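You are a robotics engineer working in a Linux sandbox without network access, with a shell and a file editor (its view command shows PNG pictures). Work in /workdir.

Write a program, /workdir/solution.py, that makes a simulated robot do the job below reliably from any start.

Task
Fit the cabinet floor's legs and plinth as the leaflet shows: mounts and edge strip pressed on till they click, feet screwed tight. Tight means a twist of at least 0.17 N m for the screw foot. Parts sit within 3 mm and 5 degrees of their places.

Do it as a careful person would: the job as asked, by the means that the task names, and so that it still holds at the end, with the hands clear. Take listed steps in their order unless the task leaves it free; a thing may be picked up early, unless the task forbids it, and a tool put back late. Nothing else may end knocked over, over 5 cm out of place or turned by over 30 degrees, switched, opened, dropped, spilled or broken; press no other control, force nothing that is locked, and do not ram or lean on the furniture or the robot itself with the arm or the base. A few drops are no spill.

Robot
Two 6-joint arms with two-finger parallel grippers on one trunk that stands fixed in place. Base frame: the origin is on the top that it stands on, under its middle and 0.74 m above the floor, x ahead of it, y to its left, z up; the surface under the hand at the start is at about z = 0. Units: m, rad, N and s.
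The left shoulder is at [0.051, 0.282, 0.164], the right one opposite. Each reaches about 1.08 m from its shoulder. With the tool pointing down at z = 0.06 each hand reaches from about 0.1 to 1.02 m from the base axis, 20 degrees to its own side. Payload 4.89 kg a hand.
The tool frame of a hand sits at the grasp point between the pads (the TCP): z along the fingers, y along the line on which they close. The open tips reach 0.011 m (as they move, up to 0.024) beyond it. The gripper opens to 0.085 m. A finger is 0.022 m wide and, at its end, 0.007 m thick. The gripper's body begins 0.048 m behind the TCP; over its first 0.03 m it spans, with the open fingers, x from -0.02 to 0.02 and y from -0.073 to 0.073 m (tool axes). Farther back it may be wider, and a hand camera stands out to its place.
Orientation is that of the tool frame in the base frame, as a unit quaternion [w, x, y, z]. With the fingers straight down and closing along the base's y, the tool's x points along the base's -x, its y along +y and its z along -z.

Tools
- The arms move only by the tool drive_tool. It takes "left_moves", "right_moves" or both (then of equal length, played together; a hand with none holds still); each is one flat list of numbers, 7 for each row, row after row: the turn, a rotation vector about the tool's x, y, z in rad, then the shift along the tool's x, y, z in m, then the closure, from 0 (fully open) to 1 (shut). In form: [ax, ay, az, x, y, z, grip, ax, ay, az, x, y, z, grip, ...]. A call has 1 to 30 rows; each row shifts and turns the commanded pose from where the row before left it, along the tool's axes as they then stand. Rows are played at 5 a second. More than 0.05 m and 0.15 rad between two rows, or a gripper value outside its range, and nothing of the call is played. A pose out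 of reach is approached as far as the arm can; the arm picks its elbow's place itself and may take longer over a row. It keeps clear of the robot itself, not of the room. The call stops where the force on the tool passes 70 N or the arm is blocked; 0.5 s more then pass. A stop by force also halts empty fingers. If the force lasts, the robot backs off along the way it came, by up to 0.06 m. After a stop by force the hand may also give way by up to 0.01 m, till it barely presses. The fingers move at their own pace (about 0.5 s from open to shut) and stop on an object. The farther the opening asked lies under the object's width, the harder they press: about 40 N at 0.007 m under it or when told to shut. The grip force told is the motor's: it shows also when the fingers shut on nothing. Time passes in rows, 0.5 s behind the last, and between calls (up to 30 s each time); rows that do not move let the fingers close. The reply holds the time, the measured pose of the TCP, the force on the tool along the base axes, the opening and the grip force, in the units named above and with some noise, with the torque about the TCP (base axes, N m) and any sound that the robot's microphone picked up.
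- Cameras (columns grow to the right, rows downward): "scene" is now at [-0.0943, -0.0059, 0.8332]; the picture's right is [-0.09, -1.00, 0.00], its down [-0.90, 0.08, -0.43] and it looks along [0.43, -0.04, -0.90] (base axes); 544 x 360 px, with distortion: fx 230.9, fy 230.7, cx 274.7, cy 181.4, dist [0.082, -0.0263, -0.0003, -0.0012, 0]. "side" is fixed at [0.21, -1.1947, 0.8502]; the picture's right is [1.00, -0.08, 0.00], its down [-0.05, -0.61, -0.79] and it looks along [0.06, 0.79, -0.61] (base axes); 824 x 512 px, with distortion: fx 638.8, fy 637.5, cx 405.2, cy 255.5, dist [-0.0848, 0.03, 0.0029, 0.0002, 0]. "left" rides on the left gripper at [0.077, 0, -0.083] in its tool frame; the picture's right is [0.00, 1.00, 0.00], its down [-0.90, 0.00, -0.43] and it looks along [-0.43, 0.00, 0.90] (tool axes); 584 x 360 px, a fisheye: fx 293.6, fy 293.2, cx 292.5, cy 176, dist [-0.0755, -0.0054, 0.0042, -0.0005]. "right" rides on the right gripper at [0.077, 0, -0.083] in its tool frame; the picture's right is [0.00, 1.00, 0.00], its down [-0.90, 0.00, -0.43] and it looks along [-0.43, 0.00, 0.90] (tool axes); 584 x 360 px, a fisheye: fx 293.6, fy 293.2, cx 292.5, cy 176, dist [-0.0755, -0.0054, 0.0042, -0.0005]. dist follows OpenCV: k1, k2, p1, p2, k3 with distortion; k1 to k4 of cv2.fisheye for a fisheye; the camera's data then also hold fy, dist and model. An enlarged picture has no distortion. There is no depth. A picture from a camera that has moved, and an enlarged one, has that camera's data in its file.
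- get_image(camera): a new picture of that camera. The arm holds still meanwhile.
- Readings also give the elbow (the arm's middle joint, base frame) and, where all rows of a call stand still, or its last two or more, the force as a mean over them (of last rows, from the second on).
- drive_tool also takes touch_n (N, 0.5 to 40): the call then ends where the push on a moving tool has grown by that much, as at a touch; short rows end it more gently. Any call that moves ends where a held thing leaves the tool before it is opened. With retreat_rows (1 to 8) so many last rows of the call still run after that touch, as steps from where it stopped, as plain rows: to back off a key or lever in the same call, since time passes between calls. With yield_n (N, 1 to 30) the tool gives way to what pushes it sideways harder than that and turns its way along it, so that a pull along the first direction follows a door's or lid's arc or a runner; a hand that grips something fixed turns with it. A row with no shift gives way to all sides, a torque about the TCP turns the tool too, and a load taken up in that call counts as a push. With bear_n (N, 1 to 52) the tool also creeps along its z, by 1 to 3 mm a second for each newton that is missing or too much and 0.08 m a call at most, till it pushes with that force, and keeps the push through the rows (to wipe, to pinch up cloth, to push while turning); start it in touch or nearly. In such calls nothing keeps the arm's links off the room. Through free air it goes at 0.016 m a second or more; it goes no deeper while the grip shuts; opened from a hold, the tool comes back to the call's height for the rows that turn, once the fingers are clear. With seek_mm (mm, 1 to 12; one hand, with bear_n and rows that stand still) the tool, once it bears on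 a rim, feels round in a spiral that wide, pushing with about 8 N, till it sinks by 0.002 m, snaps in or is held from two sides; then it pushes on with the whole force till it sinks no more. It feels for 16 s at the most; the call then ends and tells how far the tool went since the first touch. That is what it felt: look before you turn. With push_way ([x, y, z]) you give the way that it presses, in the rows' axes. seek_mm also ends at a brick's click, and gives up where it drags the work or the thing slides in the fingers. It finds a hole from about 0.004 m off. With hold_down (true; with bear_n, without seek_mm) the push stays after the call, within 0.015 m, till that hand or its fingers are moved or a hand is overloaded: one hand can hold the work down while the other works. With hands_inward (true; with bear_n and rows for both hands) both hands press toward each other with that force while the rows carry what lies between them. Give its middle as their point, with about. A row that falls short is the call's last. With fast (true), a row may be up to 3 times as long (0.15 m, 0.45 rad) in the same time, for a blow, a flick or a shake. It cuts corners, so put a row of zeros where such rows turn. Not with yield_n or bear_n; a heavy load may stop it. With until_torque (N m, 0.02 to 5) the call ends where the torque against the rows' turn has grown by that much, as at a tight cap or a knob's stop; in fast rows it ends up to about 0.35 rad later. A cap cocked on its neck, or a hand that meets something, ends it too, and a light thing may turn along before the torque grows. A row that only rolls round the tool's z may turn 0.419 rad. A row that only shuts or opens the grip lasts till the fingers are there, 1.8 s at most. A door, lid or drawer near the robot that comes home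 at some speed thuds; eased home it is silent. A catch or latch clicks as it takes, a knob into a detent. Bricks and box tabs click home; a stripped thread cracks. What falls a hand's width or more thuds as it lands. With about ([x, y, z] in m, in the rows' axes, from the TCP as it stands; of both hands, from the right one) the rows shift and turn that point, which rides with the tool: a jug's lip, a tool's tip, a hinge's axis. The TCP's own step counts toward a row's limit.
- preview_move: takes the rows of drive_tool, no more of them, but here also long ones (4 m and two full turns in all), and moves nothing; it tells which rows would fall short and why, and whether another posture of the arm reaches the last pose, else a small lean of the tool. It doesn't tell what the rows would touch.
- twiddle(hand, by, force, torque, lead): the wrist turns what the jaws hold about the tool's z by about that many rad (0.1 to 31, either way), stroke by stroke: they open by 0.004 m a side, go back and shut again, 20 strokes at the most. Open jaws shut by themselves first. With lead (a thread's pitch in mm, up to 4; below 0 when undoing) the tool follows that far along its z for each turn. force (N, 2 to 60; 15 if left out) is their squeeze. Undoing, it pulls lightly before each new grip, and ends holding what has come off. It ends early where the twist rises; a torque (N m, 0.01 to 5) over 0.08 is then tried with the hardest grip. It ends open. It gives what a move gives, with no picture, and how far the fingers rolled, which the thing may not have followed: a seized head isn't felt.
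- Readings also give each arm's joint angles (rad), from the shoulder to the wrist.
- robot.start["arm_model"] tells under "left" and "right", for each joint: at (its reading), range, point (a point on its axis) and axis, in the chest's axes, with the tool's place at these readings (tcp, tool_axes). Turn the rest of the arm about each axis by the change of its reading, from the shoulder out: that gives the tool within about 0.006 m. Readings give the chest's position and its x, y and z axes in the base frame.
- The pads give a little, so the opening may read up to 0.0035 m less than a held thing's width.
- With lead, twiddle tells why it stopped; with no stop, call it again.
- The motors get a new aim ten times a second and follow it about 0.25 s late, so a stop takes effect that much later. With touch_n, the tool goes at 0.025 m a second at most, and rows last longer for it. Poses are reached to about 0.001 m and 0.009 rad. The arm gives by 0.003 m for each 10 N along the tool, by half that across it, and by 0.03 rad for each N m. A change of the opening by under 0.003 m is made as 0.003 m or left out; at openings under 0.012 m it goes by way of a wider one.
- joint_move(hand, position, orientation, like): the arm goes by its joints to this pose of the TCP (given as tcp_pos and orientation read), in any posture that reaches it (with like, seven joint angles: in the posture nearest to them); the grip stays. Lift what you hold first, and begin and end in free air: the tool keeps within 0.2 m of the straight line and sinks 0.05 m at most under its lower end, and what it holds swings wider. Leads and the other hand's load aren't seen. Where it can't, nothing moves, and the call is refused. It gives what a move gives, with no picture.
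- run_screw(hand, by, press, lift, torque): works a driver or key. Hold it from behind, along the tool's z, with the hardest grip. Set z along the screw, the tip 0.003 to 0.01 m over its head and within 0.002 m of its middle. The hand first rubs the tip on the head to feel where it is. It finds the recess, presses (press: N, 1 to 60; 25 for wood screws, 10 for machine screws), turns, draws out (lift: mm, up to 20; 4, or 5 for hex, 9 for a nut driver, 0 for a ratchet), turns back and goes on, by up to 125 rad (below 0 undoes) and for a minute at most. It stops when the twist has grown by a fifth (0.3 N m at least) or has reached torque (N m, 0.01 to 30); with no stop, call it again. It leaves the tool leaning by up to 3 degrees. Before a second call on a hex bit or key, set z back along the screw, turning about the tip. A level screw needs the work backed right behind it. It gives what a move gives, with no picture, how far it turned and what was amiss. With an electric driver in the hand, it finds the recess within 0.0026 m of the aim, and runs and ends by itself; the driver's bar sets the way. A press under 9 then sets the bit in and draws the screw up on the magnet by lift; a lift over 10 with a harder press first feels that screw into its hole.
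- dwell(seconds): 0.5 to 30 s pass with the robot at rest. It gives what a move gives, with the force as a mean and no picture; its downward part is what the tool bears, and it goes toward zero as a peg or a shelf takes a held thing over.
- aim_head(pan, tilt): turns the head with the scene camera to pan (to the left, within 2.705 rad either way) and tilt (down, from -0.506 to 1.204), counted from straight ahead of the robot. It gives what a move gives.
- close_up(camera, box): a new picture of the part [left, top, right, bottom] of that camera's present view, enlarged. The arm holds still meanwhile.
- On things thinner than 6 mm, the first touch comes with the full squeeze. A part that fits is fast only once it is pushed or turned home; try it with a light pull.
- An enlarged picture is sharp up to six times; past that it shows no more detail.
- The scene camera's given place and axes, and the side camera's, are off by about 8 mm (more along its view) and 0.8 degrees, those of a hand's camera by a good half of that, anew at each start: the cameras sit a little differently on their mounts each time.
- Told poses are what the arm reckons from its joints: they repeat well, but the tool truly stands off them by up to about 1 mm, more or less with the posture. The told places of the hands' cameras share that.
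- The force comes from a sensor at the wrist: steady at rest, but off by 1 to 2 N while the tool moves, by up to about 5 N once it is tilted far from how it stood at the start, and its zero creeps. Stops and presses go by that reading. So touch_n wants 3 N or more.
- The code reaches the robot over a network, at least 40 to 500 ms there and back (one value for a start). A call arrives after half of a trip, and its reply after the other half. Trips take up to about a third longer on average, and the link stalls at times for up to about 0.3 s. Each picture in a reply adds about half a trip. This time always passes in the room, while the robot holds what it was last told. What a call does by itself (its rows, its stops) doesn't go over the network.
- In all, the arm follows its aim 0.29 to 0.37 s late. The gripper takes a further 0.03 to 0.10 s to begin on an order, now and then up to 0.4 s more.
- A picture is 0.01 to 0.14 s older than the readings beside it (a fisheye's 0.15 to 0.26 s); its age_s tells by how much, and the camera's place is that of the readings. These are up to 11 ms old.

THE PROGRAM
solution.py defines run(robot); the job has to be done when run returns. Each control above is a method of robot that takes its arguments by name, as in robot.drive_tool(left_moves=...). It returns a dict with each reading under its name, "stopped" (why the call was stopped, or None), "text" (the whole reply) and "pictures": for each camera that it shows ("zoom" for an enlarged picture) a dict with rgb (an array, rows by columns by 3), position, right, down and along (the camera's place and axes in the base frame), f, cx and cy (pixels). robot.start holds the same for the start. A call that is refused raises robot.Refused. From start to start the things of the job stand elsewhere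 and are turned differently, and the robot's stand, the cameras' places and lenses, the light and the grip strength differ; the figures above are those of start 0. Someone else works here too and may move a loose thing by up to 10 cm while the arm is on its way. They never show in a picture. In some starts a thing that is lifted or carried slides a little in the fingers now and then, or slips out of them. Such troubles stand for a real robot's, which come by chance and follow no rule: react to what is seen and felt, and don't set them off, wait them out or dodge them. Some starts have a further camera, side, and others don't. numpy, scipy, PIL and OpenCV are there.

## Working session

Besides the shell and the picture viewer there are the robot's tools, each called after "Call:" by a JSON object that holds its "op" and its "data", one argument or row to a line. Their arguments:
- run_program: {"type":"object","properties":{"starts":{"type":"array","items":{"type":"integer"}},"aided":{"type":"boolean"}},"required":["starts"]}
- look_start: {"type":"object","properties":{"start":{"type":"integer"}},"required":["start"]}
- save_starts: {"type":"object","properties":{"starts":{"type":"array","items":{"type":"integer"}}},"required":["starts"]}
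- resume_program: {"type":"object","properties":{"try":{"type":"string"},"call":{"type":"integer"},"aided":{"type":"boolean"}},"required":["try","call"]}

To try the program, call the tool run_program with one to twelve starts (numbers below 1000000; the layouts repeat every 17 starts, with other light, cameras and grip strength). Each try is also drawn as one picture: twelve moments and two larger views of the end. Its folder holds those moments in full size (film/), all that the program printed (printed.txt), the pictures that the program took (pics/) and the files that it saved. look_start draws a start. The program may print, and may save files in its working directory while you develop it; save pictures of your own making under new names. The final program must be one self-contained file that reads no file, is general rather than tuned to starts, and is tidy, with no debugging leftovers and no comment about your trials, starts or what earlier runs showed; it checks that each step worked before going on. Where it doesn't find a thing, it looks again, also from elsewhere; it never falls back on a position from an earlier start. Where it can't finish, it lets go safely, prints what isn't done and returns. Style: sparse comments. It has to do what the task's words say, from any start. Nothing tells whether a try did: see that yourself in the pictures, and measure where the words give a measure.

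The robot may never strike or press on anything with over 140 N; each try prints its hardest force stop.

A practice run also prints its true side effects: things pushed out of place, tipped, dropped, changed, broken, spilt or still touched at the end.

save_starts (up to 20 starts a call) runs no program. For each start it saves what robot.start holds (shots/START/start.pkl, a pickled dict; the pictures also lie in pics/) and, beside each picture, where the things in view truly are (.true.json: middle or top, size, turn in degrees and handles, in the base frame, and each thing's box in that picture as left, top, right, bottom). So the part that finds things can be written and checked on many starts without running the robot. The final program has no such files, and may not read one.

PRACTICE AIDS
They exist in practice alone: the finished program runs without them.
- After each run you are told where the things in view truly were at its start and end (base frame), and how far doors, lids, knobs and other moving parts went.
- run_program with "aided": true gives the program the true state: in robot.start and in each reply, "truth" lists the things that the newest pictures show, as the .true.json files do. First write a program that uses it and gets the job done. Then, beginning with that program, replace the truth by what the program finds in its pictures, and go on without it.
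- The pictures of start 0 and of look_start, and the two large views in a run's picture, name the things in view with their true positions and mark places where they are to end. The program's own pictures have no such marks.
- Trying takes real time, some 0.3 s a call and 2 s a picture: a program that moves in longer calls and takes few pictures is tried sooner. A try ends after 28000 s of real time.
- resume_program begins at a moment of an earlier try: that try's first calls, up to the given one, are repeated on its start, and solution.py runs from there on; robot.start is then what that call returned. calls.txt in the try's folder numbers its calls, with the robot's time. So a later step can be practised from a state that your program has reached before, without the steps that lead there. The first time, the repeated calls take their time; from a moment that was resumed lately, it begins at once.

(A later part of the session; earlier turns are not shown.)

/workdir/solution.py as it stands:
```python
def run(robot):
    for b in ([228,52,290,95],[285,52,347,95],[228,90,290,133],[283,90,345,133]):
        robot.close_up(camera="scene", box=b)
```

Call:
{"op": "run_program", "data": {
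  "starts": [0]
}}

```text
start 0: the program ran to its end; ended at 2 s after 4 calls; force stops 0; side effects: none; picture: runs/003_start0/film.png
truly, at the start (base frame, m): cabinet floor panel middle [0.275, -0.049, 0.012], turned -8.0 degrees; plinth clip middle [0.429, 0.306, 0.015], turned -164.0 degrees; plinth clip middle [0.437, -0.383, 0.015], turned -164.0 degrees; plinth board middle [0.34, 0.16, 0.047], turned 0.0 degrees; leg mount middle [0.503, 0.247, 0.02], turned -124.0 degrees; screw foot middle [0.469, 0.4, 0.028], turned 24.0 degrees; leg mount middle [0.172, -0.38, 0.02], turned -93.0 degrees; screw foot middle [0.369, -0.521, 0.028], turned 119.0 degrees; leg mount middle [0.226, 0.416, 0.02], turned -164.0 degrees; screw foot middle [0.329, 0.388, 0.028], turned 80.0 degrees; leg mount middle [0.399, -0.238, 0.032], turned 7.0 degrees; screw foot middle [0.223, -0.479, 0.028], turned 49.0 degrees; plinth edge strip middle [0.272, -0.261, 0.008], turned -170.0 degrees; leaflet middle [0.638, -0.111, 0.133], turned -95.0 degrees; taped screw carton middle [0.71, -0.6, 0.03], turned -98.0 degrees
truly, at the end (base frame, m): cabinet floor panel middle [0.275, -0.049, 0.012], turned -8.0 degrees; plinth clip middle [0.429, 0.306, 0.015], turned -164.0 degrees; plinth clip middle [0.437, -0.383, 0.015], turned -164.0 degrees; plinth board middle [0.34, 0.16, 0.047], turned 0.0 degrees; leg mount middle [0.503, 0.247, 0.02], turned -124.0 degrees; screw foot middle [0.469, 0.4, 0.028], turned 24.0 degrees; leg mount middle [0.172, -0.38, 0.02], turned -93.0 degrees; screw foot middle [0.369, -0.521, 0.028], turned 119.0 degrees; leg mount middle [0.226, 0.416, 0.02], turned -164.0 degrees; screw foot middle [0.329, 0.388, 0.028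], turned 80.0 degrees; leg mount middle [0.399, -0.238, 0.032], turned 7.0 degrees; screw foot middle [0.223, -0.479, 0.028], turned 49.0 degrees; plinth edge strip middle [0.272, -0.261, 0.008], turned -170.0 degrees; leaflet middle [0.638, -0.111, 0.133], turned -95.0 degrees; taped screw carton middle [0.71, -0.6, 0.03], turned -98.0 degrees
```

```bash
cd /workdir; python3 - <<'E'
import cv2,glob,numpy as np
f=sorted(glob.glob('runs/003_start0/pics/*zoom.png')); g=[cv2.resize(cv2.imread(x),(780,540),interpolation=cv2.INTER_CUBIC) for x in f]
cv2.imwrite('v/leaf.png',np.vstack([np.hstack(g[:2]),np.hstack(g[2:])]))
E
```

```text
(no output)
```

View /workdir/v/leaf.png

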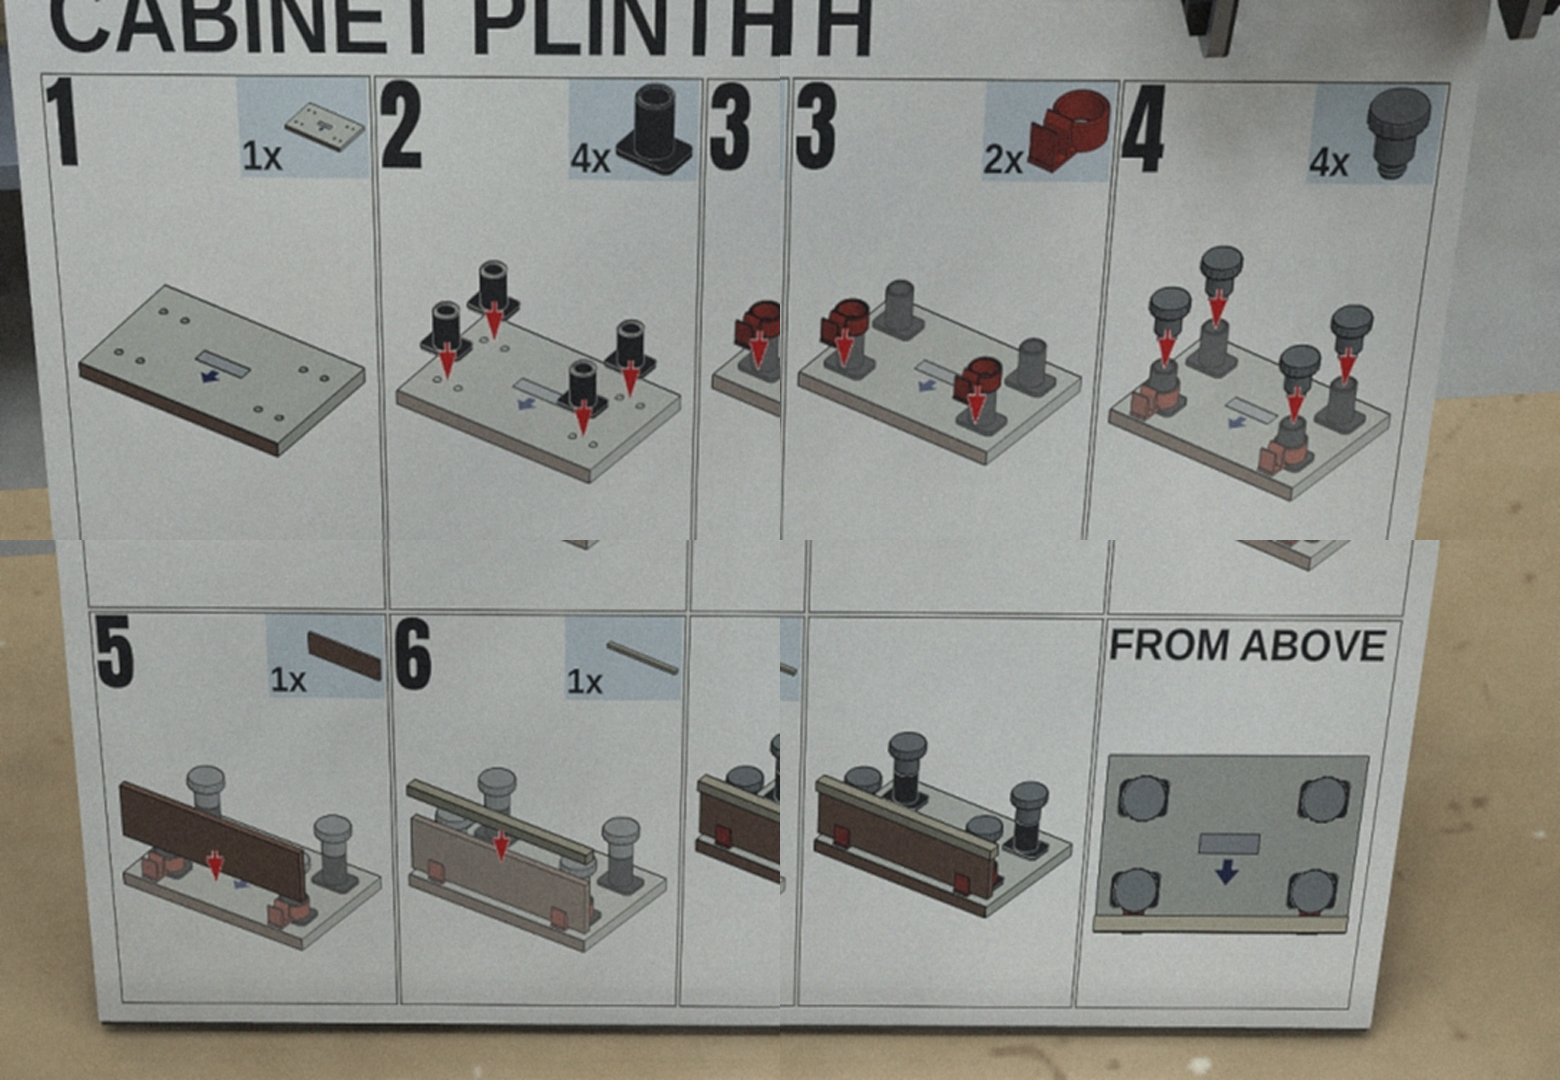

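View /workdir/v/side4.png

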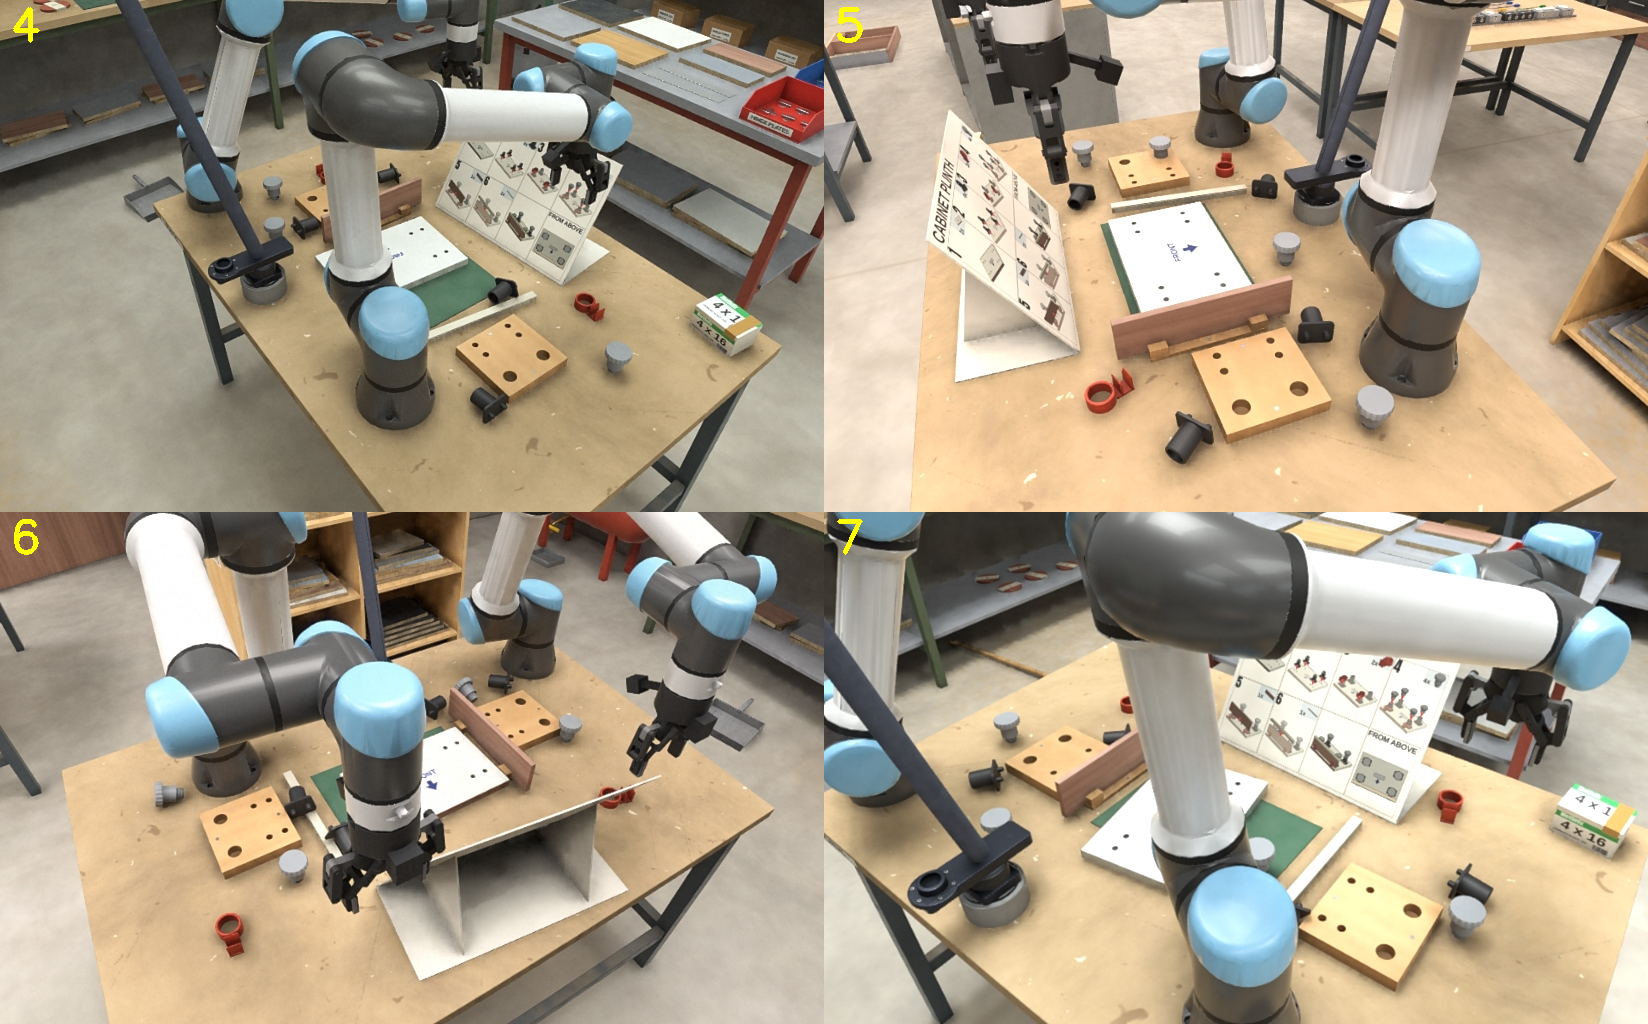

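View /workdir/v/side12.png

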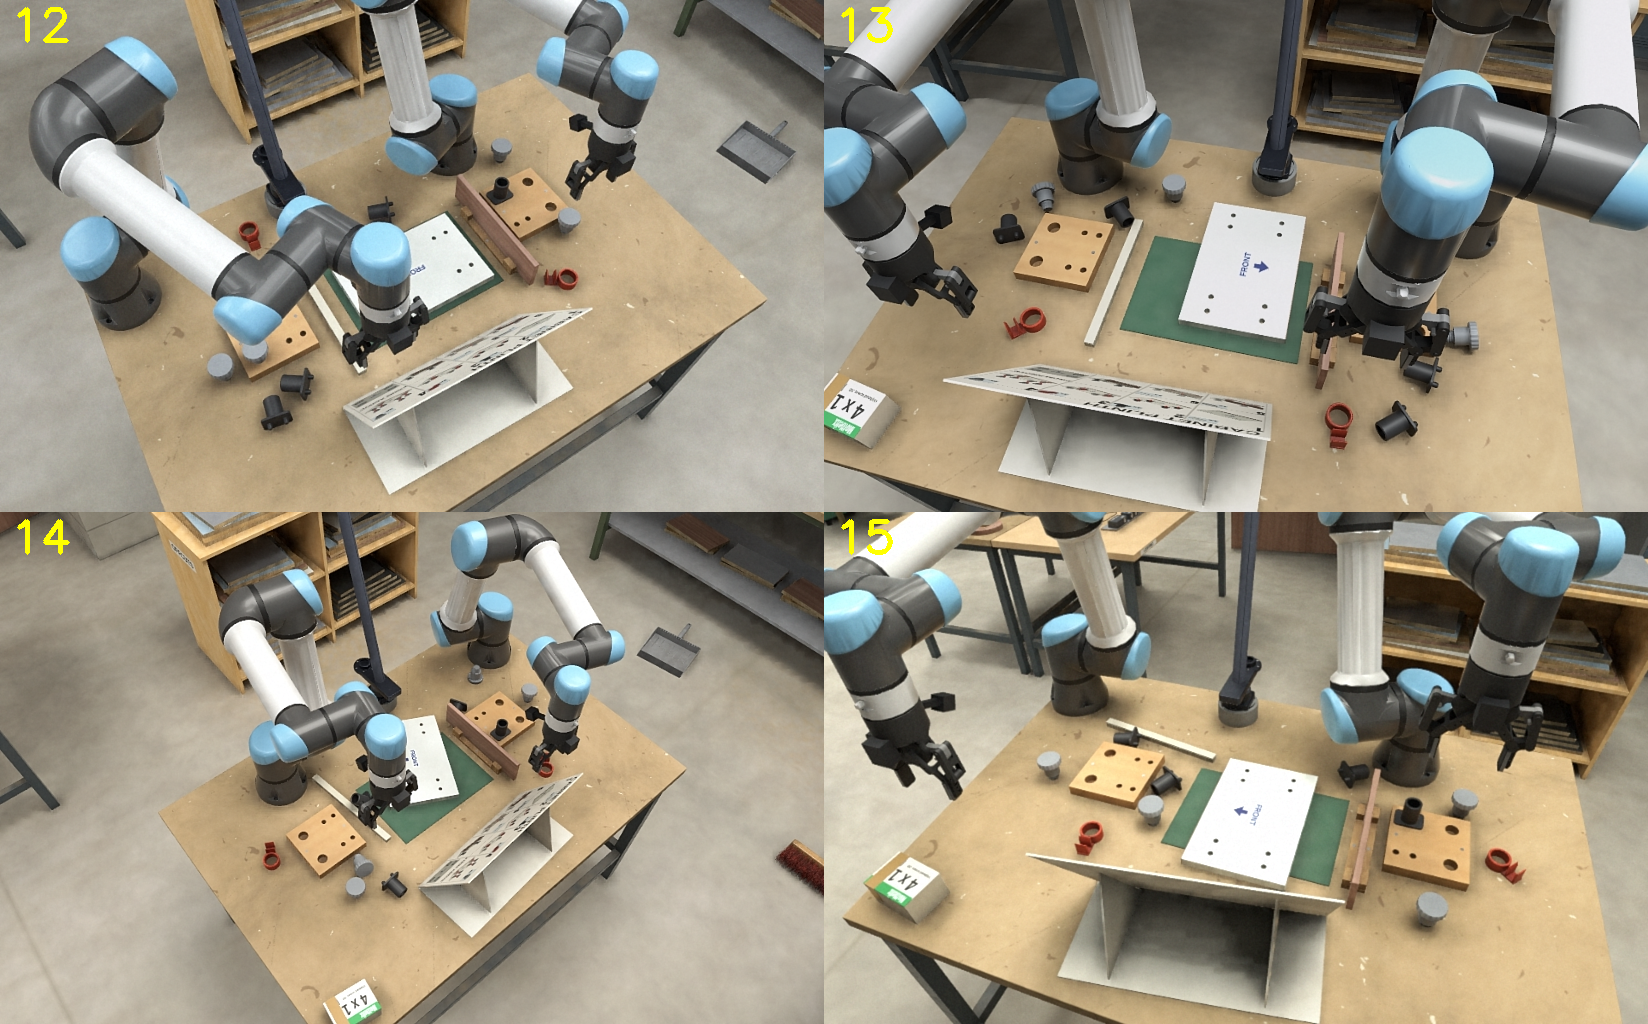

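View /workdir/v/side8.png

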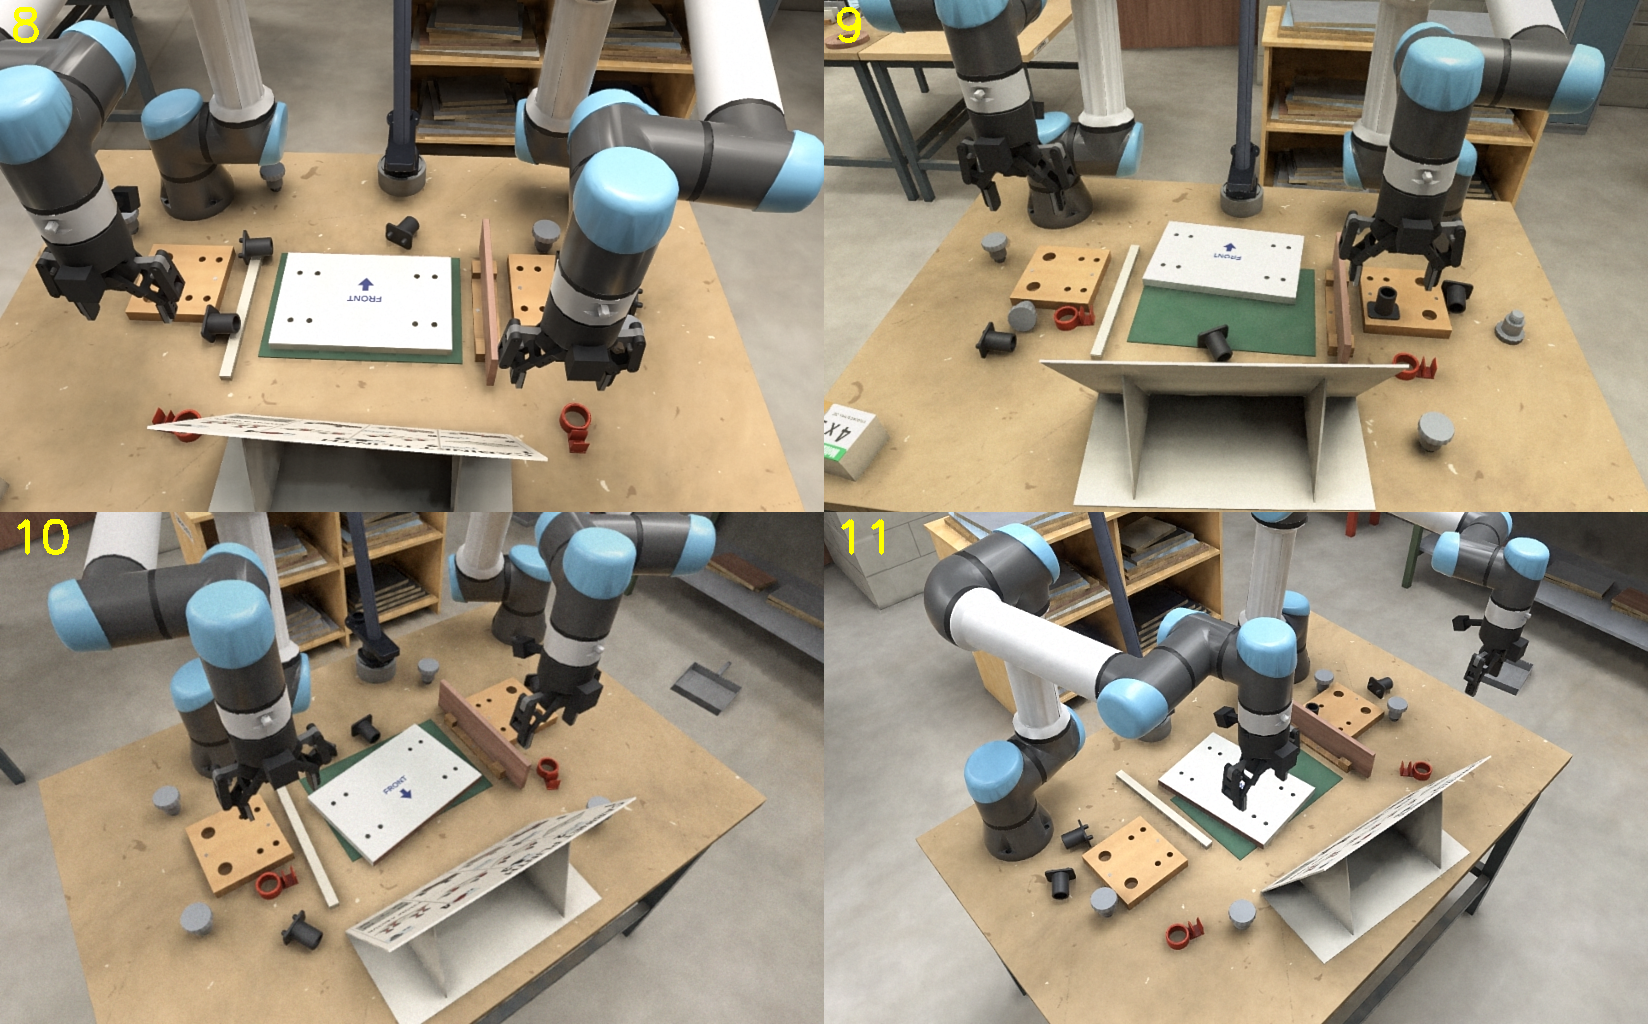

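View /workdir/v/side0.png

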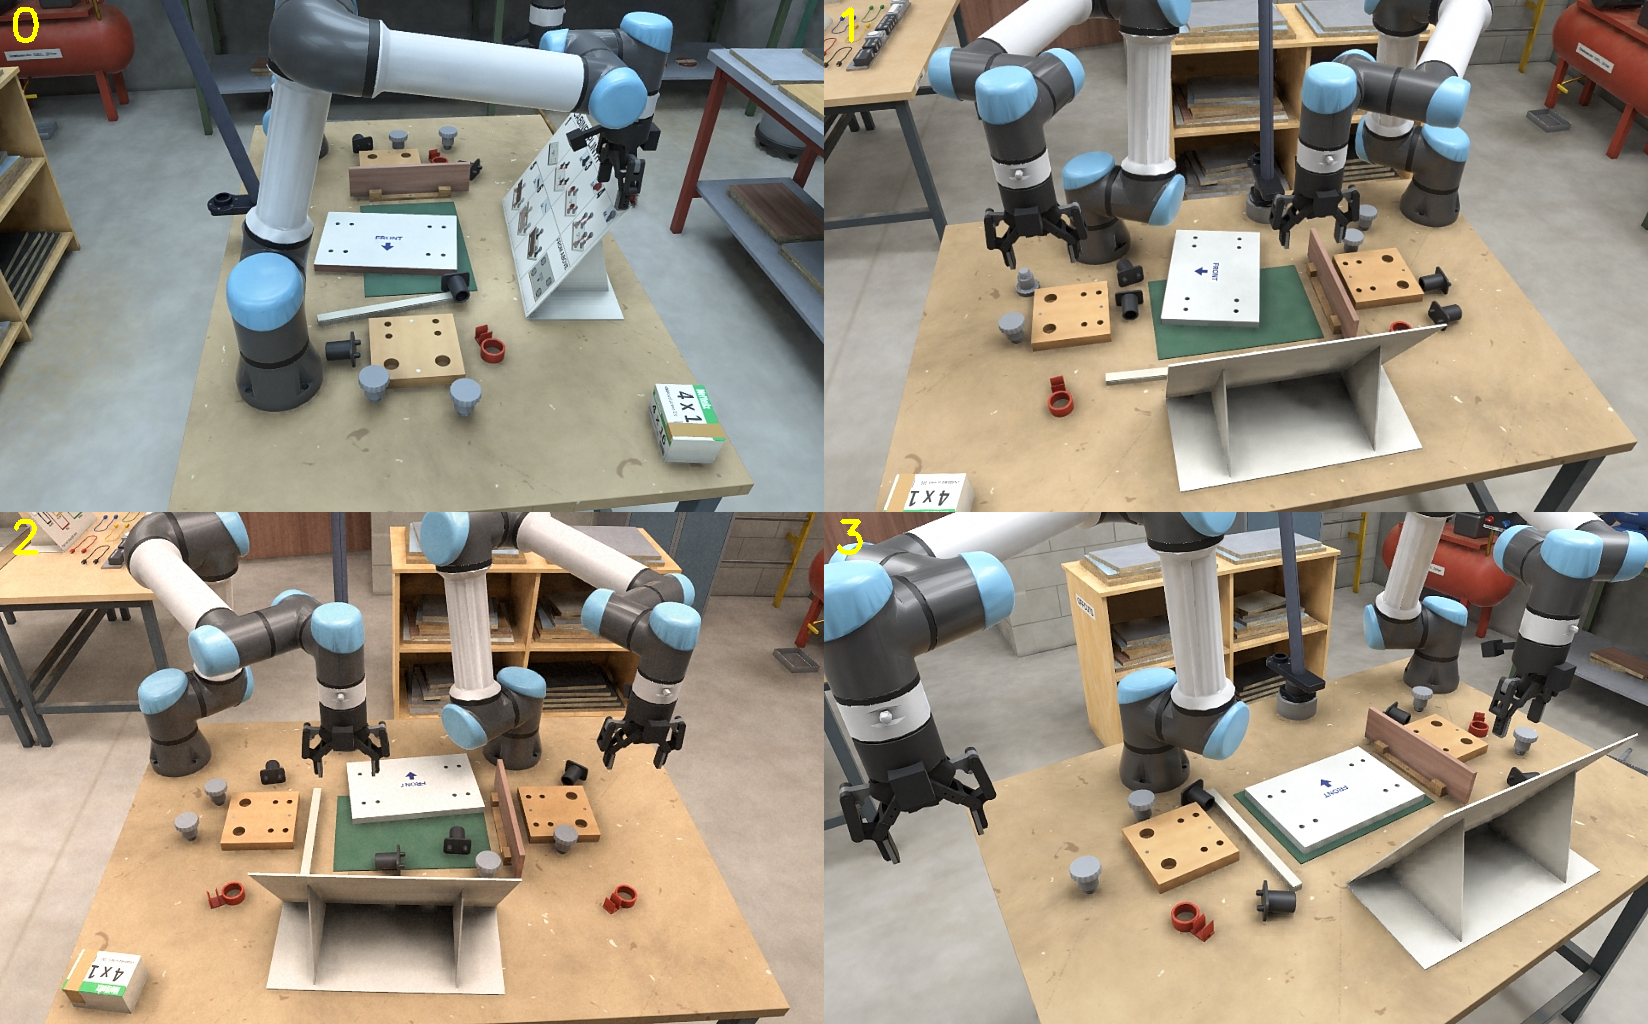

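```bash
mkdir -p /workdir/src /workdir/exp; cd /workdir
cat > src/a_geom.py <<'E'
import math

import cv2
import numpy as np
from scipy.optimize import least_squares
from scipy.spatial.transform import Rotation

X, Y, Z = np.eye(3)


# ---------------------------------------------------------------- geometry

def unit(v):
    v = np.asarray(v, float)
    return v / np.maximum(np.linalg.norm(v, axis=-1, keepdims=True), 1e-12)


def rot(v):
    return cv2.Rodrigues(np.asarray(v, float).reshape(3, 1))[0]


def rotvec(R):
    return Rotation.from_matrix(R).as_rotvec()


def pose(R=None, p=(0, 0, 0)):
    T = np.eye(4)
    if R is not None:
        T[:3, :3] = R
    T[:3, 3] = p
    return T


def inv(T):
    return pose(T[:3, :3].T, -T[:3, :3].T @ T[:3, 3])


def apply(T, pts):
    return np.asarray(pts, float) @ T[:3, :3].T + T[:3, 3]


def shift(x=0.0, y=0.0, z=0.0):
    return pose(None, (x, y, z))


def spin(angle):
    return pose(rot(Z * angle))


def moved(T, by):
    return pose(T[:3, :3], T[:3, 3] + by)


def flat_pose(x, y, z, yaw):
    return pose(rot(Z * yaw), (x, y, z))


def heading(angle):
    return np.array([math.cos(angle), math.sin(angle), 0.0])


def yaw_of(T):
    return math.atan2(T[1, 0], T[0, 0])


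def wrap(angle, period=2 * math.pi):
    return (angle + period / 2) % period - period / 2


def angle_between(a, b):
    return math.acos(float(np.clip(unit(a) @ unit(b), -1, 1)))


def frame(z, y):
    z = unit(z)
    y = unit(y - z * (y @ z))
    return np.column_stack([np.cross(y, z), y, z])


def apart(A, B):
    return np.linalg.norm(A[:3, 3] - B[:3, 3]), np.linalg.norm(rotvec(A[:3, :3].T @ B[:3, :3]))


def line(A, B, step=0.04, turn=0.13):
    dist, ang = apart(A, B)
    n = max(1, math.ceil(dist / step), math.ceil(ang / turn))
    w = rotvec(A[:3, :3].T @ B[:3, :3])
    return [pose(A[:3, :3] @ rot(w * k / n), A[:3, 3] + (B[:3, 3] - A[:3, 3]) * k / n) for k in range(1, n + 1)]


def ring(radius, z, n=24, centre=(0, 0)):
    a = np.arange(n) * 2 * math.pi / n
    return np.column_stack([centre[0] + radius * np.cos(a), centre[1] + radius * np.sin(a), np.full(n, z)])


E
cat > exp/base0.py <<'E'
import pickle
CAM = pose(np.column_stack([Y, [-0.9030, 0, -0.4297], [-0.4297, 0, 0.9030]]), (0.077, 0, -0.083))
class H:
    def __init__(s, robot, side):
        s.robot, s.side, s.r, s.grip = robot, side, robot.start, 0.0
    @property
    def T(s):
        w,x,y,z = s.r[s.side+'_orientation']
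        return pose(Rotation.from_quat([x,y,z,w]).as_matrix(), s.r[s.side+'_tcp_pos'])
    def play(s, Ts, grip=None, **kw):
        if grip is not None: s.grip = grip
        prev, rows = s.T, []
        for T in Ts:
            D = inv(prev) @ T
            rows.append([*rotvec(D[:3,:3]), *D[:3,3], s.grip]); prev = T
        for i in range(0, len(rows), 30):
            s.r = s.robot.drive_tool(**{s.side+'_moves':[float(v) for r in rows[i:i+30] for v in r]}, **kw)
            if s.r['stopped']: print('STOP', s.r['stopped']); break
        return s.r
    def go(s, T, **kw):
        return s.play(line(s.T, T), **kw)
    def view(s, target, dist, lean=0.0, az=0.0, yaw=0.0):
        along = -(math.cos(lean)*Z + math.sin(lean)*heading(az))
        C = pose(frame(along, heading(yaw)), np.array(target) - along*dist)
        s.go(C @ inv(CAM))
    def pic(s, zoom=1, at=(292,176)):
        if zoom == 1: r = s.robot.get_image(camera=s.side); return r['pictures'][s.side]
        w,h = 292/zoom, 180/zoom
        r = s.robot.close_up(camera=s.side, box=[int(at[0]-w),int(at[1]-h),int(at[0]+w),int(at[1]+h)]); return r['pictures']['zoom']
E
cat > exp/e1.py <<'E'
def run(robot):
    R, L = H(robot,'right'), H(robot,'left')
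    for h in (R,L):
        r = h.go(moved(h.T, Z*0.15)); print(r.keys(), r['pictures'].keys()); print(r['text'])
    L.go(moved(L.T, [-0.15,0.3,0]))
    out = {}
    def shot(name, *a, zoom=1, **k):
        R.view(*a, **k); p = R.pic(zoom); out[name] = dict(p, T=R.T, q=R.r['right_joint angles'])
    P = [0.275,-0.049,0.021]
    shot('p0', P, 0.42, lean=0.3, az=math.pi, zoom=1)
    shot('p1', P, 0.36, lean=0.3, az=-math.pi/2, yaw=math.pi/2, zoom=1.6)
    shot('p2', P, 0.36, lean=0.3, az=math.pi/2, yaw=-math.pi/2, zoom=1.6)
    shot('p3', P, 0.36, lean=0.0, az=math.pi/2, yaw=-math.pi/2, zoom=1.6)
    shot('p4', P, 0.36, lean=0.7, az=-math.pi/2, yaw=math.pi/2, zoom=1.6)
    shot('p5', P, 0.36, lean=0.1, az=-math.pi/2, yaw=2.5, zoom=1)
    shot('p6', P, 0.28, lean=0.1, az=-math.pi/2, yaw=1.2, zoom=1)
    for name, P in (('m',[0.399,-0.238,0.032]),('c',[0.437,-0.383,0.015]),('f',[0.369,-0.521,0.028])):
        R.go(moved(R.T, Z*0.05))
        shot(name+'0', P, 0.25, yaw=math.pi/2, zoom=5)
        shot(name+'1', P, 0.28, lean=0.8, az=-math.pi/2, yaw=math.pi/2, zoom=5)
        shot(name+'2', P, 0.28, lean=0.8, az=-1.0, yaw=2.1, zoom=5)
    P=[0.437,-0.383,0.015]
    shot('c3', P, 0.30, lean=0.6, az=0.28, yaw=2.2, zoom=6)
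    shot('b0', [0.3,-0.4,0.025], 0.3, lean=0.3, az=0, yaw=2.0, zoom=2.5)
    shot('m3', [0.172,-0.38,0.02], 0.3, lean=0.6, az=0, yaw=2.5, zoom=6)
    P=[0.369,-0.521,0.028]
    shot('f3', P, 0.30, lean=0.8, az=-1.0, yaw=2.1, zoom=6)
    shot('f4', P, 0.30, lean=1.3, az=-1.0, yaw=2.1, zoom=6)
    shot('c4', [0.437,-0.383,0.015], 0.36, lean=1.25, az=-0.8, yaw=2.3, zoom=6)
    pickle.dump(out, open('e1.pkl','wb'))
E
cat src/a_geom.py exp/base0.py exp/e1.py > solution.py
```

```text
(no output)
```

Call:
{"op": "run_program", "data": {
  "starts": [0]
}}

```text
start 0: the program ran to its end; ended at 83 s after 50 calls; force stops 0; side effects: none; picture: runs/004_start0/film.png
truly, at the start (base frame, m): cabinet floor panel middle [0.275, -0.049, 0.012], turned -8.0 degrees; plinth clip middle [0.429, 0.306, 0.015], turned -164.0 degrees; plinth clip middle [0.437, -0.383, 0.015], turned -164.0 degrees; plinth board middle [0.34, 0.16, 0.047], turned 0.0 degrees; leg mount middle [0.503, 0.247, 0.02], turned -124.0 degrees; screw foot middle [0.469, 0.4, 0.028], turned 24.0 degrees; leg mount middle [0.172, -0.38, 0.02], turned -93.0 degrees; screw foot middle [0.369, -0.521, 0.028], turned 119.0 degrees; leg mount middle [0.226, 0.416, 0.02], turned -164.0 degrees; screw foot middle [0.329, 0.388, 0.028], turned 80.0 degrees; leg mount middle [0.399, -0.238, 0.032], turned 7.0 degrees; screw foot middle [0.223, -0.479, 0.028], turned 49.0 degrees; plinth edge strip middle [0.272, -0.261, 0.008], turned -170.0 degrees; leaflet middle [0.638, -0.111, 0.133], turned -95.0 degrees; taped screw carton middle [0.71, -0.6, 0.03], turned -98.0 degrees
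truly, at the end (base frame, m): cabinet floor panel middle [0.275, -0.049, 0.012], turned -8.0 degrees; plinth clip middle [0.429, 0.306, 0.015], turned -164.0 degrees; plinth clip middle [0.437, -0.383, 0.015], turned -164.0 degrees; plinth board middle [0.34, 0.16, 0.047], turned 0.0 degrees; leg mount middle [0.503, 0.247, 0.02], turned -124.0 degrees; screw foot middle [0.469, 0.4, 0.028], turned 24.0 degrees; leg mount middle [0.172, -0.38, 0.02], turned -93.0 degrees; screw foot middle [0.369, -0.521, 0.028], turned 119.0 degrees; leg mount middle [0.226, 0.416, 0.02], turned -164.0 degrees; screw foot middle [0.329, 0.388, 0.028], turned 80.0 degrees; leg mount middle [0.399, -0.238, 0.032], turned 7.0 degrees; screw foot middle [0.223, -0.479, 0.028], turned 49.0 degrees; plinth edge strip middle [0.272, -0.261, 0.008], turned -170.0 degrees; taped screw carton middle [0.71, -0.6, 0.03], turned -98.0 degrees; leaflet middle [0.638, -0.111, 0.133], turned -95.0 degrees
ys(['stopped', 'text', 'time', 'left_tcp_pos', 'left_orientation', 'left_force', 'left_torque', 'left_finger_gap', 'left_grip_force', 'left_joint angles', 'left_elbow', 'right_tcp_pos', 'right_orientation', 'right_force', 'right_torque', 'right_finger_gap', 'right_grip_force', 'right_joint angles', 'right_elbow', "right joints allow a turn about the tool's z of", 'chest position', 'chest axes', 'head pan, tilt', 'pictures']) dict_keys([])
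time: 1.7
left_tcp_pos: [0.6593, 0.2448, 0.25]
left_orientation: [0.0, 0.0, 1.0, 0.0]
left_force: [-0.5, 0.4, 0.2]
left_torque: [-0.05, -0.07, 0.0]
left_finger_gap: 0.0852
left_grip_force: 0.1
left_joint angles: [0.068, 0.3, 0.0, 1.471, 1.772, 1.571, 0.068]
left_elbow: [0.185, 0.4042, 0.5701]
right_tcp_pos: [0.6535, -0.2818, 0.4217]
right_orientation: [0.001, 0.0, 1.0, 0.001]
right_force: [-0.5, -0.1, -1.8]
right_torque: [0.01, -0.07, -0.02]
right_finger_gap: 0.0852
right_grip_force: 0.1
right_joint angles: [0.007, 0.267, 0.0, 1.072, 1.342, 1.569, 0.007]
right_elbow: [0.1722, -0.4119, 0.5741]
right joints allow a turn about the tool's z of: [2.967, -2.967]
chest position: [-0.0001, 0.0002, 0.164]
chest axes: [[1.0, 0.0, 0.0], [0.0, 1.0, 0.0], [0.0, 0.0, 1.0]]
head pan, tilt: [-0.089, 1.124]
dict_keys(['stopped', 'text', 'time', 'left_tcp_pos', 'left_orientation', 'left_force', 'left_torque', 'left_finger_gap', 'left_grip_force', 'left_joint angles', 'left_elbow', 'right_tcp_pos', 'right_orientation', 'right_force', 'right_torque', 'right_finger_gap', 'right_grip_force', 'right_joint angles', 'right_elbow', "left joints allow a turn about the tool's z of", 'chest position', 'chest axes', 'head pan, tilt', 'pictures']) dict_keys([])
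time: 3.6
left_tcp_pos: [0.6593, 0.2447, 0.4001]
left_orientation: [0.001, 0.0, 1.0, 0.0]
left_force: [-0.2, -0.2, -0.4]
left_torque: [0.04, -0.04, -0.01]
left_finger_gap: 0.0852
left_grip_force: 0.1
left_joint angles: [0.068, 0.297, 0.0, 1.089, 1.388, 1.571, 0.068]
left_elbow: [0.184, 0.4048, 0.5698]
right_tcp_pos: [0.6535, -0.2817, 0.4214]
right_orientation: [0.0, 0.0, 1.0, 0.001]
right_force: [-0.5, -0.2, -1.8]
right_torque: [0.04, -0.07, -0.01]
right_finger_gap: 0.0852
right_grip_force: 0.0
right_joint angles: [0.007, 0.269, 0.0, 1.07, 1.339, 1.569, 0.007]
right_elbow: [0.1728, -0.4118, 0.574]
left joints allow a turn about the tool's z of: [3.142, -2.967]
chest position: [-0.0001, 0.0002, 0.164]
chest axes: [[1.0, 0.0, 0.0], [0.0, 1.0, 0.0], [0.0, 0.0, 1.0]]
head pan, tilt: [-0.089, 1.124]
```

```bash
cd /workdir; ls runs; ls runs/*4_start0 runs/*4_start0/pics | head -80
```

```text
002_start0
003_start0
004_start0
runs/004_start0:
calls.txt
e1.pkl
film
film.png
pics
printed.txt
solution.py

runs/004_start0/pics:
000_left.json
000_left.png
000_right.json
000_right.png
000_scene.json
000_scene.png
000_side.json
000_side.png
006_right.json
006_right.png
009_zoom.json
009_zoom.png
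012_zoom.json
012_zoom.png
014_zoom.json
014_zoom.png
017_zoom.json
017_zoom.png
019_right.json
019_right.png
022_right.json
022_right.png
025_zoom.json
025_zoom.png
028_zoom.json
028_zoom.png
030_zoom.json
030_zoom.png
034_zoom.json
034_zoom.png
036_zoom.json
036_zoom.png
039_zoom.json
039_zoom.png
042_zoom.json
042_zoom.png
045_zoom.json
045_zoom.png
048_zoom.json
048_zoom.png
050_zoom.json
050_zoom.png
053_zoom.json
053_zoom.png
055_zoom.json
055_zoom.png
058_zoom.json
058_zoom.png
060_zoom.json
060_zoom.png
063_zoom.json
063_zoom.png
```

```bash
cd /workdir; mkdir -p tools; cat > tools/mont.py <<'E'
import cv2, numpy as np
def mont(ims, path, cols=3, size=(584,360), names=None, rgb=True):
    g=[]
    for i,x in enumerate(ims):
        x=cv2.resize(np.ascontiguousarray(x[:,:,::-1] if rgb else x),size,interpolation=cv2.INTER_CUBIC if size[0]>x.shape[1] else cv2.INTER_AREA)
        if names: cv2.putText(x,str(names[i]),(5,20),0,0.6,(0,255,255),2)
        g.append(x)
    while len(g)%cols: g.append(np.zeros_like(g[0]))
    cv2.imwrite(path,np.vstack([np.hstack(g[i:i+cols]) for i in range(0,len(g),cols)]))
E
python3 - <<'E'
import sys,pickle; sys.path.insert(0,'tools')
from mont import mont
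d=pickle.load(open('runs/004_start0/e1.pkl','rb'))
k=[x for x in d if x[0]!='p'][:15]
mont([d[x]['rgb'] for x in k],'v/a.png',3,names=k)
k=['p0','p1','p4','p6']
mont([d[x]['rgb'] for x in k],'v/b.png',2,names=k)
for x in d: print(x,d[x]['rgb'].shape,d[x]['f'],d[x]['cx'],d[x]['cy'],d[x]['age_s'])
E
```

```text
p0 (360, 584, 3) 293.6 292.5 176.0 0.238
p1 (584, 584, 3) 357.0 294.3 292.8 0.215
p2 (584, 584, 3) 357.0 294.3 292.8 0.241
p3 (584, 584, 3) 357.0 294.3 292.8 0.213
p4 (584, 584, 3) 357.0 294.3 292.8 0.236
p5 (360, 584, 3) 293.6 292.5 176.0 0.233
p6 (360, 584, 3) 293.6 292.5 176.0 0.215
m0 (584, 584, 3) 1431.6 297.1 291.8 0.232
m1 (584, 584, 3) 1431.6 297.1 291.8 0.223
m2 (584, 584, 3) 1431.6 297.1 291.8 0.229
c0 (584, 584, 3) 1431.6 297.1 291.8 0.224
c1 (584, 584, 3) 1431.6 297.1 291.8 0.226
c2 (584, 584, 3) 1431.6 297.1 291.8 0.239
f0 (584, 584, 3) 1431.6 297.1 291.8 0.214
f1 (584, 584, 3) 1431.6 297.1 291.8 0.209
f2 (584, 584, 3) 1431.6 297.1 291.8 0.215
c3 (584, 584, 3) 1739.1 298.2 291.8 0.24
b0 (584, 584, 3) 667.9 294.8 291.8 0.212
m3 (584, 584, 3) 1739.1 298.2 291.8 0.22
f3 (584, 584, 3) 1739.1 298.2 291.8 0.227
f4 (584, 584, 3) 1739.1 298.2 291.8 0.228
c4 (584, 584, 3) 1739.1 298.2 291.8 0.214
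```

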